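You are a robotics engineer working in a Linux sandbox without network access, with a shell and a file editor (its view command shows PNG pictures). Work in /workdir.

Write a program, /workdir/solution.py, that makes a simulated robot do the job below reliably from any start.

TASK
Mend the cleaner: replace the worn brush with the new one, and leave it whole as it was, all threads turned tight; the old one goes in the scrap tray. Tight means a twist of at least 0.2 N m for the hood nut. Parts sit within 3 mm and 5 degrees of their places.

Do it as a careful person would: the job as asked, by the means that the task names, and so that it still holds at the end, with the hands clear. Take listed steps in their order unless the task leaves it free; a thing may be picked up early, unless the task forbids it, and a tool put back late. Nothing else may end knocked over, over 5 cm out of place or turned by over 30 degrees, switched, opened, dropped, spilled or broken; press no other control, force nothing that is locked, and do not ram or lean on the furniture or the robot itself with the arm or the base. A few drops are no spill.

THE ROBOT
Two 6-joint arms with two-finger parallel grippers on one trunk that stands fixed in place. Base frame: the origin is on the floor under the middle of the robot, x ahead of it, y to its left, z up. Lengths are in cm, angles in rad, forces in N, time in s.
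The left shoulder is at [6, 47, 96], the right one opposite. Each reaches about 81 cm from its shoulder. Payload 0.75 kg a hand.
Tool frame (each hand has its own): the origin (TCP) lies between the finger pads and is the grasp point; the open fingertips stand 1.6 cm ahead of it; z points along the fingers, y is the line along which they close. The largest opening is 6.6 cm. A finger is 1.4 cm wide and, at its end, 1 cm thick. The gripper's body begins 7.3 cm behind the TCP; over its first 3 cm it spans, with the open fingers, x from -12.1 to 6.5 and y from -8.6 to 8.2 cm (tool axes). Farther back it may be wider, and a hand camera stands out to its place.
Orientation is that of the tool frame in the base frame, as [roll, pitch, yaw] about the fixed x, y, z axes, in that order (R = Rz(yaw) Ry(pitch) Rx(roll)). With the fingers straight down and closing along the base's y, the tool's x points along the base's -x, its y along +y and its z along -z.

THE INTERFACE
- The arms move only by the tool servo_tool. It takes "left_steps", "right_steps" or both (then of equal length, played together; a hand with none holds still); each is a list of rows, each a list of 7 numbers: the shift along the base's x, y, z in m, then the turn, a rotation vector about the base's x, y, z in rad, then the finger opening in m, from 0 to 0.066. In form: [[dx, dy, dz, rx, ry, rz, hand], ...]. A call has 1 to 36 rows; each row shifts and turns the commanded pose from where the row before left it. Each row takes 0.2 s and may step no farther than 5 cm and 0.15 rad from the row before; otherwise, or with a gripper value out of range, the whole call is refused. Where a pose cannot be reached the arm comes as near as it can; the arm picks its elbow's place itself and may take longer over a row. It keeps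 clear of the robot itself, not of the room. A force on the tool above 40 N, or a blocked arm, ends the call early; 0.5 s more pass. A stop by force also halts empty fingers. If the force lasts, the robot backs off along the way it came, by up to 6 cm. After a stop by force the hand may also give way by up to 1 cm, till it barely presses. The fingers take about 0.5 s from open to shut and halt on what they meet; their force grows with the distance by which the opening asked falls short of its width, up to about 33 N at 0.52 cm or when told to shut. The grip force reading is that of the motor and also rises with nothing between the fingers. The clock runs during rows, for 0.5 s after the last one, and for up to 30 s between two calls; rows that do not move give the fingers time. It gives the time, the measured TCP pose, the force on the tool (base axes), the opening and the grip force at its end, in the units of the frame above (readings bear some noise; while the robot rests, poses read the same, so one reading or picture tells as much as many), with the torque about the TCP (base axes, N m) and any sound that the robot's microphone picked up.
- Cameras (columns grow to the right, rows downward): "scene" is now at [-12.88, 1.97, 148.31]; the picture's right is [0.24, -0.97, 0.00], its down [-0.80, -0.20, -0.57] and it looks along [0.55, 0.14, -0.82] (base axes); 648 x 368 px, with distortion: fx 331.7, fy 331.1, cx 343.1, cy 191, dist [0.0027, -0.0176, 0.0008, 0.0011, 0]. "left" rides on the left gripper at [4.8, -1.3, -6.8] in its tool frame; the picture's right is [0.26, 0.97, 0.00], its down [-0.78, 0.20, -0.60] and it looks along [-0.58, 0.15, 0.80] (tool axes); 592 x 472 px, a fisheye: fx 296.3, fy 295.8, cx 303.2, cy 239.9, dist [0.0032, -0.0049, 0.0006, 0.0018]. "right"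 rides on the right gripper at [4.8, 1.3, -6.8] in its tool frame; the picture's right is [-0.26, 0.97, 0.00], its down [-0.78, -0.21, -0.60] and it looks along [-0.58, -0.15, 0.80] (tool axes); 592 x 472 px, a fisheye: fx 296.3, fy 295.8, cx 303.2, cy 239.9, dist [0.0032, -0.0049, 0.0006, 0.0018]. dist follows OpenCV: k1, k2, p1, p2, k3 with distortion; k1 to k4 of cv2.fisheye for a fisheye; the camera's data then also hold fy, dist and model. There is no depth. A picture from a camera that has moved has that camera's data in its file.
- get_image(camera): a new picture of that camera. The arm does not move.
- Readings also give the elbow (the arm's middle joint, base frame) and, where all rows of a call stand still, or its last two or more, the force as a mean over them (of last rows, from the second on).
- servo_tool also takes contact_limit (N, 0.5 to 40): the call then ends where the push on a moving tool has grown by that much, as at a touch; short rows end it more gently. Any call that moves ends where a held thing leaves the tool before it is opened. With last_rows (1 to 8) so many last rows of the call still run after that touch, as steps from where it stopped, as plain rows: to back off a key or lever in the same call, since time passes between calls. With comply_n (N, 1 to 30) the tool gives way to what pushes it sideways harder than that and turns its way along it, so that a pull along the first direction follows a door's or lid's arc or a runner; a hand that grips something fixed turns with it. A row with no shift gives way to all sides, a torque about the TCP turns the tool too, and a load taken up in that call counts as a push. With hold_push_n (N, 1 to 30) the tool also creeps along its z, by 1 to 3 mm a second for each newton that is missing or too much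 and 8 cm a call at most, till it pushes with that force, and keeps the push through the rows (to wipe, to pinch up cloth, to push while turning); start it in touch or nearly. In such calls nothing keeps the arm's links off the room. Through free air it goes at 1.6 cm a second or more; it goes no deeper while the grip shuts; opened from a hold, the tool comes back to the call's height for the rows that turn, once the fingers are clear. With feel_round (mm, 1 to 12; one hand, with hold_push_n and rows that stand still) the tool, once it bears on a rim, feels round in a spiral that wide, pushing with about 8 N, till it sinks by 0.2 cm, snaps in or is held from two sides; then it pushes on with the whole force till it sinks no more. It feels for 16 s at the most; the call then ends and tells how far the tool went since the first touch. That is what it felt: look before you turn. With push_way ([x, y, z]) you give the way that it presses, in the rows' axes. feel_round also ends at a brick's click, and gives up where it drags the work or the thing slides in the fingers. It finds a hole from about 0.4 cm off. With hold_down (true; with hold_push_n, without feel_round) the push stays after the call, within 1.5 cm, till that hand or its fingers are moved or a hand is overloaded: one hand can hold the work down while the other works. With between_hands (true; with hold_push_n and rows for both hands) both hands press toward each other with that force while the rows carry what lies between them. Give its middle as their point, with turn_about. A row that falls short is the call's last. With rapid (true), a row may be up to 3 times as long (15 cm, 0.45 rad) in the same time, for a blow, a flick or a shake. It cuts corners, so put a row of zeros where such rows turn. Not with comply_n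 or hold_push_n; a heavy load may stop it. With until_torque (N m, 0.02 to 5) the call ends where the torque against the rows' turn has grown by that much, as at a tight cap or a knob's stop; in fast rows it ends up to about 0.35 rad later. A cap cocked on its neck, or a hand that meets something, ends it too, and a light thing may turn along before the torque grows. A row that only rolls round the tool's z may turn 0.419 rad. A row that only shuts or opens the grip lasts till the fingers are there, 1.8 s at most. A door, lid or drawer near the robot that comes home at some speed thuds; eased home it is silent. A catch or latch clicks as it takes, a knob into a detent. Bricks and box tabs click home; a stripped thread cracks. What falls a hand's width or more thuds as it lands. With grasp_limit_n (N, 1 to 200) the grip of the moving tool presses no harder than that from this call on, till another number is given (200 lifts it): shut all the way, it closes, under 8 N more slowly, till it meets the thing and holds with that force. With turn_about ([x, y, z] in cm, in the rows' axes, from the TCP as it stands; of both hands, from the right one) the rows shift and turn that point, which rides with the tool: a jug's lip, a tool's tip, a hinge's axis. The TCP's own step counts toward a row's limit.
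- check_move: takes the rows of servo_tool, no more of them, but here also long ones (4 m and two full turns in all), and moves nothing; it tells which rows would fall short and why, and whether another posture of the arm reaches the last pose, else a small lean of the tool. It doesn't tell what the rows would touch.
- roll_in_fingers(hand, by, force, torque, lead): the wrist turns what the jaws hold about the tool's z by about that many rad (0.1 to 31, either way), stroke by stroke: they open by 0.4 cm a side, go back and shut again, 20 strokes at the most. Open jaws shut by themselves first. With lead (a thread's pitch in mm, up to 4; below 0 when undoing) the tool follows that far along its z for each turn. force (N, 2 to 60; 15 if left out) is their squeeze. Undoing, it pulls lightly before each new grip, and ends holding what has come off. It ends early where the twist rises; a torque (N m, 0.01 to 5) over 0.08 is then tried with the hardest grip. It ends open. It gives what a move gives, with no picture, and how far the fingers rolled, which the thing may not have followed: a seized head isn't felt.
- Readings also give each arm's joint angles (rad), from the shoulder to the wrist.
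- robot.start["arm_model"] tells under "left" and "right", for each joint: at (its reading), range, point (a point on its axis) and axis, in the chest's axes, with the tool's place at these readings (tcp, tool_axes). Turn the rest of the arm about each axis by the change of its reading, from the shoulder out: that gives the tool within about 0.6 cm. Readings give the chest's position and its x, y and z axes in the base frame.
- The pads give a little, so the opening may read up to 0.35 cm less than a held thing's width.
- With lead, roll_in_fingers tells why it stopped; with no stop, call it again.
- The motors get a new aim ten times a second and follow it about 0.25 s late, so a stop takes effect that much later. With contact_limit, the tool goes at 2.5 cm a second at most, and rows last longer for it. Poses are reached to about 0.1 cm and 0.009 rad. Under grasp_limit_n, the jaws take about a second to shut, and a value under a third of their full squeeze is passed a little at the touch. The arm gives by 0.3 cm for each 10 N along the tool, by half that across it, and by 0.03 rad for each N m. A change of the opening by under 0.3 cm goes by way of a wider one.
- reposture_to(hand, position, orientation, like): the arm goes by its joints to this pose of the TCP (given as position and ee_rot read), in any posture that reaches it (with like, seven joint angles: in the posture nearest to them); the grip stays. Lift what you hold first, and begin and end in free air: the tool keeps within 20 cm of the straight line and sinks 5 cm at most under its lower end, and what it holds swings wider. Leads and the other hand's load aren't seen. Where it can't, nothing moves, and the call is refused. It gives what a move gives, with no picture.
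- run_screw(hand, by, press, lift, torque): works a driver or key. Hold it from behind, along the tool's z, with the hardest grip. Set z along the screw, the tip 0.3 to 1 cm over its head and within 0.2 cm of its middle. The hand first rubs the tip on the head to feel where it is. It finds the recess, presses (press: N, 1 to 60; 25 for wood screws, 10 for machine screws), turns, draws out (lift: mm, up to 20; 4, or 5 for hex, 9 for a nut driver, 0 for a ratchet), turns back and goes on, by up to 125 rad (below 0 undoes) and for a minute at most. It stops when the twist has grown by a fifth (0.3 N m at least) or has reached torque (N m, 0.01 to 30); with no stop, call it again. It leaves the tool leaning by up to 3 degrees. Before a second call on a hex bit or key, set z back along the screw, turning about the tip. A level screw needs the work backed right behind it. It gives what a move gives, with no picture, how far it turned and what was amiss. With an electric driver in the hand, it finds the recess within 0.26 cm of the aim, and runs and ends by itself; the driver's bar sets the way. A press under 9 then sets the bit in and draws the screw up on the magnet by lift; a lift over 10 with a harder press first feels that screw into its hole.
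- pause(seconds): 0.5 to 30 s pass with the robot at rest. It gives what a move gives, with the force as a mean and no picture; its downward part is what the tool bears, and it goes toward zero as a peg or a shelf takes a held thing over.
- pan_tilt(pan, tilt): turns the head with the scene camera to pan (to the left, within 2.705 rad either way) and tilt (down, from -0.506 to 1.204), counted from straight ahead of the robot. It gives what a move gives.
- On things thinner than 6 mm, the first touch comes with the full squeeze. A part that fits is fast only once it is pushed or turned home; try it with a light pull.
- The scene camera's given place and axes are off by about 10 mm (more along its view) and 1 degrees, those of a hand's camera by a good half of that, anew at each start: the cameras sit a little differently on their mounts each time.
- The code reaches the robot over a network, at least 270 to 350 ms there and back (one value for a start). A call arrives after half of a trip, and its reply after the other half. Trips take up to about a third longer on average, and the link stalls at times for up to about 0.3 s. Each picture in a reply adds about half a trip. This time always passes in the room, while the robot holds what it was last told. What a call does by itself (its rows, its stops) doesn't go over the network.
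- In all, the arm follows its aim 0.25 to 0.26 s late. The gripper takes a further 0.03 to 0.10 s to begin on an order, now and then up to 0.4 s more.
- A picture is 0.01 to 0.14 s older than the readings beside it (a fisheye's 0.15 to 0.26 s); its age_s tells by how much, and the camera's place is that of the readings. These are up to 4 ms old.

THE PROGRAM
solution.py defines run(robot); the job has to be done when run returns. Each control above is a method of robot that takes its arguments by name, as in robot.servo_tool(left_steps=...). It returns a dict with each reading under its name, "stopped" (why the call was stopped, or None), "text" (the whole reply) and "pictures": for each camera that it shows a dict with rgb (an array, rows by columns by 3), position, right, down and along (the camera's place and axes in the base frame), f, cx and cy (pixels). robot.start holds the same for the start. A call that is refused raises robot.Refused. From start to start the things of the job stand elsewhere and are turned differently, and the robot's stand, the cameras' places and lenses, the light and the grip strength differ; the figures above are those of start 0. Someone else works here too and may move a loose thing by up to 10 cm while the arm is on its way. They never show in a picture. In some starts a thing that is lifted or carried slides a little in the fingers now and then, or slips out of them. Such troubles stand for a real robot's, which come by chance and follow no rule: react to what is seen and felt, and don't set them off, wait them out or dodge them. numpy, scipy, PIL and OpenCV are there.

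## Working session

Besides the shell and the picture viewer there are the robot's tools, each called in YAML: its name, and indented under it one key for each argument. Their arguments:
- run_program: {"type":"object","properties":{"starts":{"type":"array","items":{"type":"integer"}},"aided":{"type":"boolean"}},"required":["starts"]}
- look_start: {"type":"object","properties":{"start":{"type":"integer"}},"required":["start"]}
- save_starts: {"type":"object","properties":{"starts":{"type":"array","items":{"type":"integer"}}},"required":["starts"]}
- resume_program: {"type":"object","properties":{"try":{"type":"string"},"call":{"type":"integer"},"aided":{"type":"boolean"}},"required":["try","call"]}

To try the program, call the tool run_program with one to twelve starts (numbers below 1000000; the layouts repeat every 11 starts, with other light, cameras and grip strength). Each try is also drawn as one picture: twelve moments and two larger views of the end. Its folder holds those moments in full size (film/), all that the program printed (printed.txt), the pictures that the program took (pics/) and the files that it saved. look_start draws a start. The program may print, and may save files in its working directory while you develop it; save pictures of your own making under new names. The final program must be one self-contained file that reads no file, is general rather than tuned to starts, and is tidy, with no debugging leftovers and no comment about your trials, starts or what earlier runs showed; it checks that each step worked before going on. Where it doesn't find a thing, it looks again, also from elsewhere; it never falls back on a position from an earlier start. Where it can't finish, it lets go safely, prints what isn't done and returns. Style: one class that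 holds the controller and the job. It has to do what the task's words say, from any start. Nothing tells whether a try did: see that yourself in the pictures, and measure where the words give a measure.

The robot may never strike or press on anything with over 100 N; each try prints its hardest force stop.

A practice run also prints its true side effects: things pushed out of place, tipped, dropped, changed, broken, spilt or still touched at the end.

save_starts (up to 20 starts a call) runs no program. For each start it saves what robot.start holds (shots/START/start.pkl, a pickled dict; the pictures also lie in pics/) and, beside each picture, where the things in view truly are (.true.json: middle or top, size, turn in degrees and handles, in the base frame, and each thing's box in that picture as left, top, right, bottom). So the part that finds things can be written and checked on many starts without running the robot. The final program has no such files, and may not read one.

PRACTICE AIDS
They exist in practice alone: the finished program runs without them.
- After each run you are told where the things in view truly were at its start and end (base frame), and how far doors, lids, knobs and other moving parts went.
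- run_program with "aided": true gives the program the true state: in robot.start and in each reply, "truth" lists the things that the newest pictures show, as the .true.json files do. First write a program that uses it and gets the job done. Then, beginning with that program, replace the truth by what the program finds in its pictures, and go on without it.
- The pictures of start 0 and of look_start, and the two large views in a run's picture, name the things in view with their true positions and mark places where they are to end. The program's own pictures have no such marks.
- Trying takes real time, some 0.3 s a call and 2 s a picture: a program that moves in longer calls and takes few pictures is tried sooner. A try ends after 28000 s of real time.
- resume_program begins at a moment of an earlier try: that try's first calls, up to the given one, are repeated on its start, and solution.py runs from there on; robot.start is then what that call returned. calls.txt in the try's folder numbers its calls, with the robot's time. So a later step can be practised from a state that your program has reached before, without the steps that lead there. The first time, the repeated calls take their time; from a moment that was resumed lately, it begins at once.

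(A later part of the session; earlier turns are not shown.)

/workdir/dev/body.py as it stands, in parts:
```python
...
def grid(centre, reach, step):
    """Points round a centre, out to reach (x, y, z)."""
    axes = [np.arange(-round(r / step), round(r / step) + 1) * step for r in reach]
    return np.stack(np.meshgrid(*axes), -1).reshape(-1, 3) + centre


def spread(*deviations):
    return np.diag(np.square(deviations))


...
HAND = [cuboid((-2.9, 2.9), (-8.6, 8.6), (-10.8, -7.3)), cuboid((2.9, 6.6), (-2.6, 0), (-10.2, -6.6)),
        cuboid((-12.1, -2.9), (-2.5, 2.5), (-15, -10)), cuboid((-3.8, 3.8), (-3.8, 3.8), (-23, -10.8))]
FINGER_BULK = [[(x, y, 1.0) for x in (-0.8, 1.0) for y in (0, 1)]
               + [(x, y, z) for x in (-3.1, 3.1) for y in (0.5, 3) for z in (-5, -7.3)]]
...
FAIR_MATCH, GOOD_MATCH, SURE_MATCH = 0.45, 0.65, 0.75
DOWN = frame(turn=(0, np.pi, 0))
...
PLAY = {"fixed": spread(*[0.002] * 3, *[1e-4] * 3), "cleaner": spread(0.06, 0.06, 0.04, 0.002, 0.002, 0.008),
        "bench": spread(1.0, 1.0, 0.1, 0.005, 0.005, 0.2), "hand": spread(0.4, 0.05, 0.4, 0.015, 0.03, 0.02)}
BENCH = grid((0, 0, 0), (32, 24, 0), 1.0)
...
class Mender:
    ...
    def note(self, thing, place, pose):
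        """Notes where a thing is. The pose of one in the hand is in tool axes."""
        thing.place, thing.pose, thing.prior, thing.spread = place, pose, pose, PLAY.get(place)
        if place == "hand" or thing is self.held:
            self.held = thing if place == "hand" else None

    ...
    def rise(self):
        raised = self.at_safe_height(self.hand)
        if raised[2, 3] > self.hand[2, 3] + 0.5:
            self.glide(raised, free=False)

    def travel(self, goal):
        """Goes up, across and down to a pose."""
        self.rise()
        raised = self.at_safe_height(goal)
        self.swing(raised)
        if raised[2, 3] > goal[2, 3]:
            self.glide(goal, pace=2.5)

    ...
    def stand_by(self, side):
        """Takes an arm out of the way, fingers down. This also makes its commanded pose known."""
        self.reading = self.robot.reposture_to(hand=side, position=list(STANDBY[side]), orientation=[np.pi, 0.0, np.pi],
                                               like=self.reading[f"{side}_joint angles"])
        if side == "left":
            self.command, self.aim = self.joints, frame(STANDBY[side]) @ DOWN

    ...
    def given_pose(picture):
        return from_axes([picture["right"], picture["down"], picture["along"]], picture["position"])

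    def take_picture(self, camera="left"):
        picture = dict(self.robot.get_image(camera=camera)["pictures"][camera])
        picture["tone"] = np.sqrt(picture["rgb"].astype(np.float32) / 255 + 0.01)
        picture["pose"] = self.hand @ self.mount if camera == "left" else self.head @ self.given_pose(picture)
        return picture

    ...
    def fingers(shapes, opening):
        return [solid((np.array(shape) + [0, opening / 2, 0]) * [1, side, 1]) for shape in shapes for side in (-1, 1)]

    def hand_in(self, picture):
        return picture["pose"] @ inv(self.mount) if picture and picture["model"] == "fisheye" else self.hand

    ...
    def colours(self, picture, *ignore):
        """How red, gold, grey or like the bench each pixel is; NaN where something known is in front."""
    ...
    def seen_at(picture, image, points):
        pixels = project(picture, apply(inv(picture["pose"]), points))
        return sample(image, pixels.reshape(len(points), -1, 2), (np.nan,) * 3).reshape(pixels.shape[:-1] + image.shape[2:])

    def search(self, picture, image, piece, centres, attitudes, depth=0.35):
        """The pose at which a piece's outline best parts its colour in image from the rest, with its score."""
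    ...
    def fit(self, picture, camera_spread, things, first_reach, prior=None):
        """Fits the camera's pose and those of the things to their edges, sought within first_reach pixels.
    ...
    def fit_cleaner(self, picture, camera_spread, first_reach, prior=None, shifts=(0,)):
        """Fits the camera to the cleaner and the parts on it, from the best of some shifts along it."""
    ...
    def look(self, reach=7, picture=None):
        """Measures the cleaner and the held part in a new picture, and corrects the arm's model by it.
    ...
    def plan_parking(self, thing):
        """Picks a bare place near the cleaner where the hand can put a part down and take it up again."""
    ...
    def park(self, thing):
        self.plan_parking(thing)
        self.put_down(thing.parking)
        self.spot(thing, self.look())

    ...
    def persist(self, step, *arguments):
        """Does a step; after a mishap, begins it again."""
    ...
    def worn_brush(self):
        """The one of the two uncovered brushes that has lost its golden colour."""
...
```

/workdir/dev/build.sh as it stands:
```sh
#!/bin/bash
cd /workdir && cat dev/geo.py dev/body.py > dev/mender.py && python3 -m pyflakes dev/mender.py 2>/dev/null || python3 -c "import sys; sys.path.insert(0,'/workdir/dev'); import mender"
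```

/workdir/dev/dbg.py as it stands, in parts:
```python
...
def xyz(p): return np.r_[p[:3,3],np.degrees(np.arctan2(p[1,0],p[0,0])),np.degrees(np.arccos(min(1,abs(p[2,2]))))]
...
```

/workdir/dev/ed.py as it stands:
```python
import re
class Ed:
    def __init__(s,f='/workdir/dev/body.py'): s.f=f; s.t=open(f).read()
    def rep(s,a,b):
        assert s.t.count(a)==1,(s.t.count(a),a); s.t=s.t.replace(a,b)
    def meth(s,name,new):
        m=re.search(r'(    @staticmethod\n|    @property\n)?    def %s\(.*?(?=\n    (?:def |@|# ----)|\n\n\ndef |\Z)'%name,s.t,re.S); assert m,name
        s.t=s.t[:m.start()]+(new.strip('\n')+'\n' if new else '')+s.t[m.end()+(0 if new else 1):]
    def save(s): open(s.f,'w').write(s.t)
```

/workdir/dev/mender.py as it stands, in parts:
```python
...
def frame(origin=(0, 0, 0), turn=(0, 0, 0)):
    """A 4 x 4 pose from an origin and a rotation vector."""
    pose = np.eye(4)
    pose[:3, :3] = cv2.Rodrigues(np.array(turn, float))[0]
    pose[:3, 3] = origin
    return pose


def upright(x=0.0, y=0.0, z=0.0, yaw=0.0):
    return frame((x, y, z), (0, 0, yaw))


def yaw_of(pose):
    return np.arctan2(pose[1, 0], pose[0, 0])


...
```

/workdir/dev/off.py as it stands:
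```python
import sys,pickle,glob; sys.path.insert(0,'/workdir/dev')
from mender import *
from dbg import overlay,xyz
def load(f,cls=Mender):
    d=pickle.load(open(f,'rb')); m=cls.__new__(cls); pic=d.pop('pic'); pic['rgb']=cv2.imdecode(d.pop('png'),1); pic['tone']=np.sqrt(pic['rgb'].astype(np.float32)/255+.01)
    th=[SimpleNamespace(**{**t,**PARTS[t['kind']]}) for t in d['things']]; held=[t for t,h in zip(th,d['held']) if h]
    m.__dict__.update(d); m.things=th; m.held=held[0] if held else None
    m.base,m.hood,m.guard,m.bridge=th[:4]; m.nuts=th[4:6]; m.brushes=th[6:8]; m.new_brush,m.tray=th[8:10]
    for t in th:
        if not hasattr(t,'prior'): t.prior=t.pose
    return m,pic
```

View /tmp/m.png

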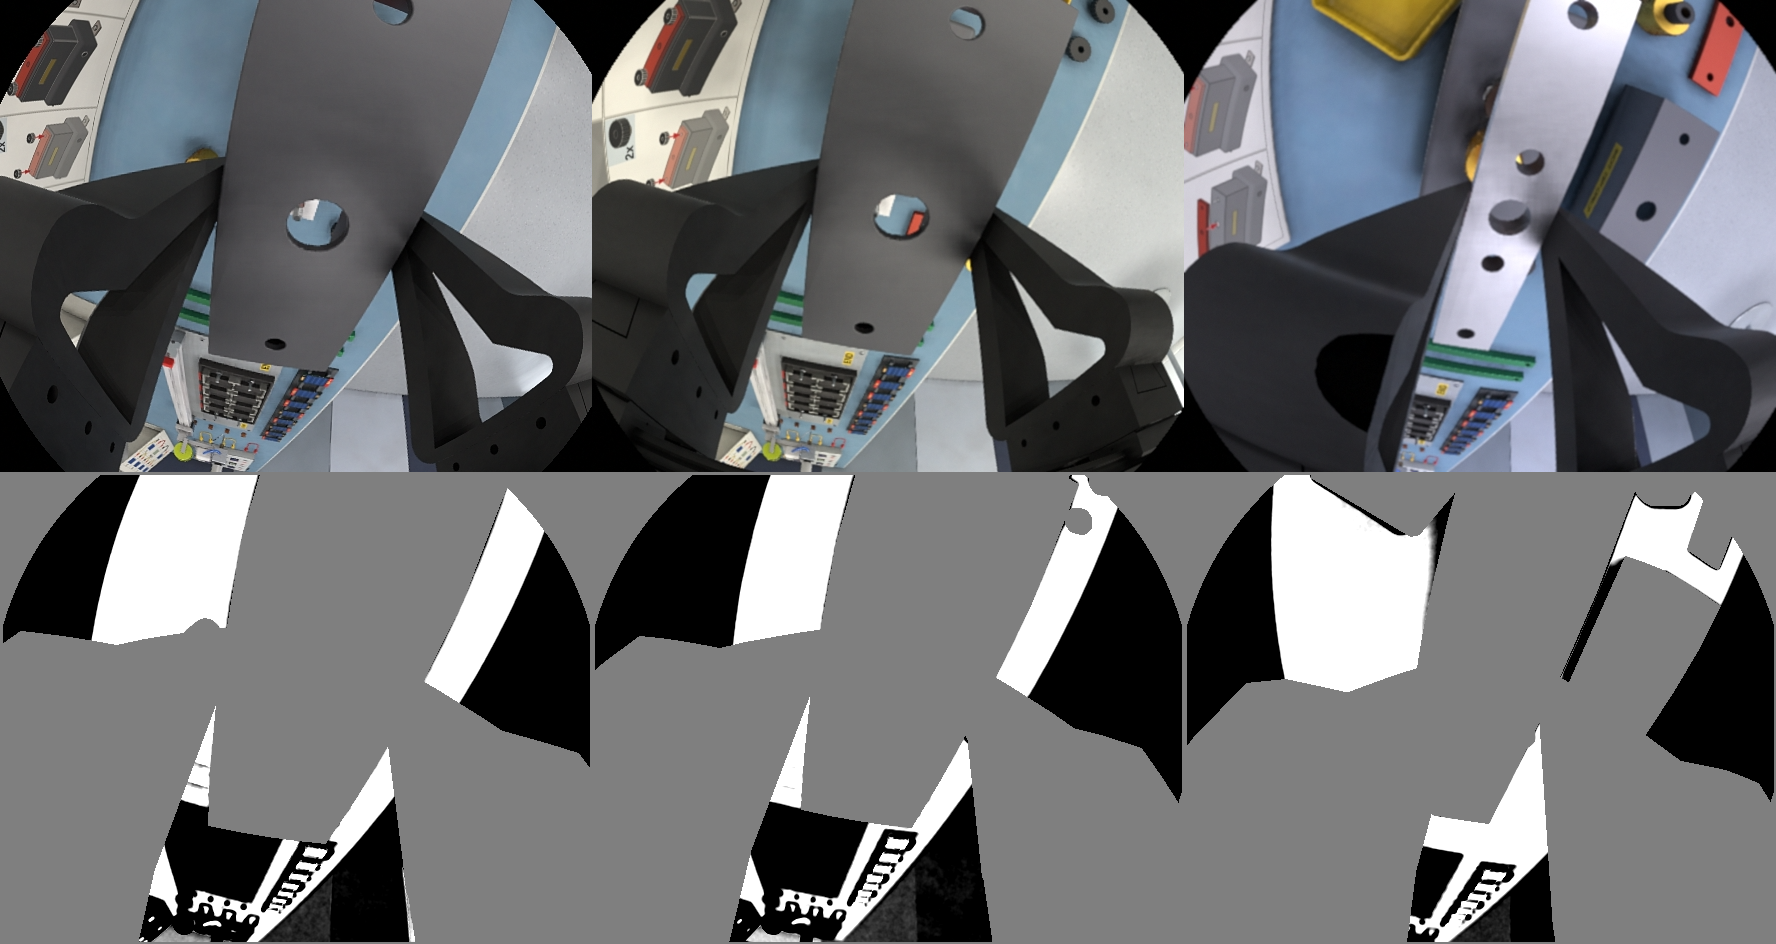

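```bash
cd /workdir/dev; python3 - <<'E'
from ed import Ed
e=Ed()
e.rep('''            found += [(None, piece, self.hand_in(picture), 0.1) for piece in fingers]''','''            return found + [(None, piece, self.hand_in(picture), 0.1) for piece in fingers]
        return found + [(None, piece, self.hand, 0.5) for piece in HAND + self.fingers(FINGER_BULK, self.opening)]
XX''')
e.rep("\nXX\n        return found\n","\n")
e.rep('''        warmer, darker = (logs - bench) @ np.float32([1, 0, -1]), bench[1] - logs[..., 1]
        other = np.clip(np.maximum((warmer - 0.08) / 0.14, (darker - 0.7) / 0.3), 0, 1)
''','''        warmer, greener, darker = np.moveaxis((logs - bench) @ np.float32([[1, -0.5, 0], [0, 1, -1], [-1, -0.5, 0]]), -1, 0)
        other = np.clip(np.max([(warmer - 0.08) / 0.14, (greener - 0.12) / 0.1, (darker - 0.7) / 0.3], 0), 0, 1)
''')
e.rep("def search(self, picture, image, piece, centres, attitudes, depth=0.35):","def search(self, picture, image, piece, centres, attitudes):")
e.rep('''        best = 0.0, None
''','''        best, depth = (0.0, None), 0.35 if picture["model"] == "fisheye" else 0.55
''')
e.rep("np.arange(0, np.pi, 0.1)], depth=0.5)","np.arange(0, np.pi, 0.1)])")
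e.meth('scene_view','''
    def scene_view(self):
        """A picture from the head with the arm out of the way. The head's pose is fitted to the cleaner anew."""
        self.travel(ASIDE)
        picture = self.take_picture("scene")
        self.fit_cleaner(picture, spread(1.2, 1.2, 1.2, 0.015, 0.015, 0.015), 3, self.stand @ self.given_pose(picture))
        if picture["match"] > FAIR_MATCH:
            self.head = picture["pose"] @ inv(self.given_pose(picture))
        picture["pose"] = self.head @ self.given_pose(picture)
        return picture
''')
e.rep("DOWN = frame(turn=(0, np.pi, 0))\n","DOWN = frame(turn=(0, np.pi, 0))\nASIDE = upright(20, 9, 22) @ DOWN\n")
e.meth('map_bench','''
    def map_bench(self, picture):
        """Notes where a picture from the head shows the bench bare, and where not."""
        bare = self.seen_at(picture, self.colours(picture)["bench"], BENCH)
        self.free = np.where(np.isnan(bare), self.free, bare > 0.5)

    def try_at(self, thing, place, pose, picture):
        """Supposes a thing at a pose, fits it to a picture from there and tells the match."""
        self.note(thing, place, pose)
        thing.match = self.fit(picture, PLAY["fixed"], [thing], 7 if picture["model"] == "fisheye" else 3)[1]
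        return thing.match
''')
e.meth('spot','''
    def spot(self, thing, picture):
        """Seeks a loose thing in a picture: where it is thought to be, else all over the bench."""
        place, known = thing.place, thing.pose
        if place == "bench" and self.try_at(thing, place, known, picture) > SURE_MATCH:
            return True
        image = self.colours(picture, thing)[thing.colour]
        areas = [(grid(known[:3, 3] * [1, 1, 0], (1.5, 1.5, 0), 0.25), 0.2)] if place == "bench" else []
        for centres, turn in areas + [(grid((0, 0, 0), (32, 24, 0), 0.4), np.pi / 2)]:
            yaws = [0.0] if thing.round else yaw_of(known) + np.linspace(-turn, turn, 1 + int(turn * 20))
            score, pose = self.search(picture, image, thing.pieces[0], centres, [upright(yaw=yaw) for yaw in yaws])
            if score > 0.45 and self.try_at(thing, "bench", pose, picture) > FAIR_MATCH:
                return True
        self.note(thing, place, known)
        return False
''')
e.rep('''        self.rise()
        self.map_bench(self.look())

    def put_down''','''        self.rise()
        self.look()

    def put_down''')
e.rep("self.map_bench(self.look())","self.look()")
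e.rep('''    def park(self, thing):
        self.plan_parking(thing)''','''    def park(self, thing):
        """Puts the held part down where the bench is bare now."""
        picture = self.take_picture("scene")
        for other in (self.tray, self.new_brush):
            self.spot(other, picture)
        self.map_bench(picture)
        self.plan_parking(thing)''')
e.meth('finish','''
    def finish(self):
        self.scene_view()
        self.stand_by("left")
''')
e.rep('''        worn = self.worn_brush()
''','''        self.persist(self.find, self.tray, self.viewpoint)
        worn = self.worn_brush()
''') if 0 else None
e.save()
E
./build.sh; sed -n '/def screens/,/def colours/p' body.py; cd ..; cat > /tmp/c.py <<'E'
import sys,glob,time; sys.path.insert(0,'/workdir/dev')
from off import *
for f,k in(('8/ov/0274','tray'),('7/ov/0021','new_brush'),('2/ov/0021','new_brush'),('8/ov/0021','new_brush'),('0/ov/0021','new_brush'),('7/ov/0021','tray'),('2/ov/0021','tray'),('0/ov/0021','tray')):
        m,p=load('runs/023_start'+f+'.pkl'); t=getattr(m,k)
        m.fit_cleaner(p, spread(1.2, 1.2, 1.2, 0.015, 0.015, 0.015), 3, m.stand @ m.given_pose(p))
        t.place=None
        t0=time.time(); r=m.spot(t,p); print(f,k,r,getattr(t,'match',0),xyz(t.pose),'%.1f'%(time.time()-t0))
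m.map_bench(p)
for y in range(24,-25,-2): print('%3d'%y,''.join('#' if not m.free[np.argmin(norm(BENCH-(x,y,0),axis=1))] else '.' for x in range(-32,33)))
E
python3 /tmp/c.py
```

```text
    def screens(self, picture):
        """Every piece that may hide another in a picture: its owner, the piece, its pose and a margin."""
        found = [(thing, piece, self.world_pose(thing, picture), -0.03)
                 for thing in self.things if thing.place for piece in thing.pieces]
        if picture["model"] == "fisheye":
            fingers = self.fingers(FINGER_SHADE, self.reading["left_finger_gap"])
            return found + [(None, piece, self.hand_in(picture), 0.1) for piece in fingers]
        return found + [(None, piece, self.hand, 0.5) for piece in HAND + self.fingers(FINGER_BULK, self.opening)]

    def colours(self, picture, *ignore):
8/ov/0274 tray True 0.7371506159659623 [-8.06 -9.1  -0.03 64.94  0.08] 2.3
7/ov/0021 new_brush True 0.8671655415293589 [ 6.14 13.18  0.   -0.    0.02] 0.2
2/ov/0021 new_brush True 0.86620921084497 [ 8.84 -9.9   0.    0.    0.01] 0.2
8/ov/0021 new_brush True 0.8770354827948372 [-11.43   8.51  -0.     0.     0.02] 0.2
0/ov/0021 new_brush True 0.9009044993913681 [14.48 13.98  0.    0.    0.01] 0.2
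7/ov/0021 tray True 0.8199245066590901 [-13.17   5.23  -0.   -88.57   0.04] 2.2
2/ov/0021 tray True 0.8494589778478266 [-14.81  -2.32  -0.01  49.38   0.04] 3.1
0/ov/0021 tray True 0.8283693462490312 [-18.     6.92  -0.03 -89.19   0.05] 4.5
 24 #################################################################
 22 #################################################################
 20 #################################################################
 18 ########.........................................................
 16 ######...........................................................
 14 ######.......................................#######.............
 12 ######..........#..............................#####..........###
 10 ######....###########.........................................###
  8 ######....###########.........................................###
  6 ######....###########.........................................###
  4 ######....###########...##################....................###
  2 ######....###########...#####################.................###
  0 ######................########################................###
 -2 ######................############################............###
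 -4 ######..................###########################...........###
 -6 ######....................###########################.........###
 -8 ######..........................#####################.........###
-10 ######........................................................###
-12 ######........................................................###
-14 ######........###############.................................###
-16 ######.......################################....................
-18 ######.......############################################........
-20 ######.......##############################################......
-22 ######.......###############################################.....
-24 ######......##################################################...
```

```bash
cd /workdir; ls; ls dev; wc -l dev/geo.py dev/body.py dev/mender.py dev/dbg.py; cat dev/cfg.json; cat solution.py
```

```text
dev
pics
runs
shots
solution.py
start0
__pycache__
am.pkl
b2.py
b3.py
b4.py
b5.py
ba.py
ba2.py
base.py
bias.py
body.py
build.sh
cfg.json
cl.pkl
ctl.py
dbg.py
ed.py
ex.py
fc.txt
finger.pkl
fitcleaner.py
fitfinger.py
geo.py
handv.py
kin.py
mender.py
mont.py
off.py
ortho.py
showlog.py
sl
t1.py
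t2.py
t3.py
vis.py
x_moves.py
x_tight.py
x_tight2.py
   182 dev/geo.py
  1004 dev/body.py
  1186 dev/mender.py
   114 dev/dbg.py
  2486 total
{"truth":1}
import sys
sys.path.insert(0, '/workdir/dev')
from dbg import run
```

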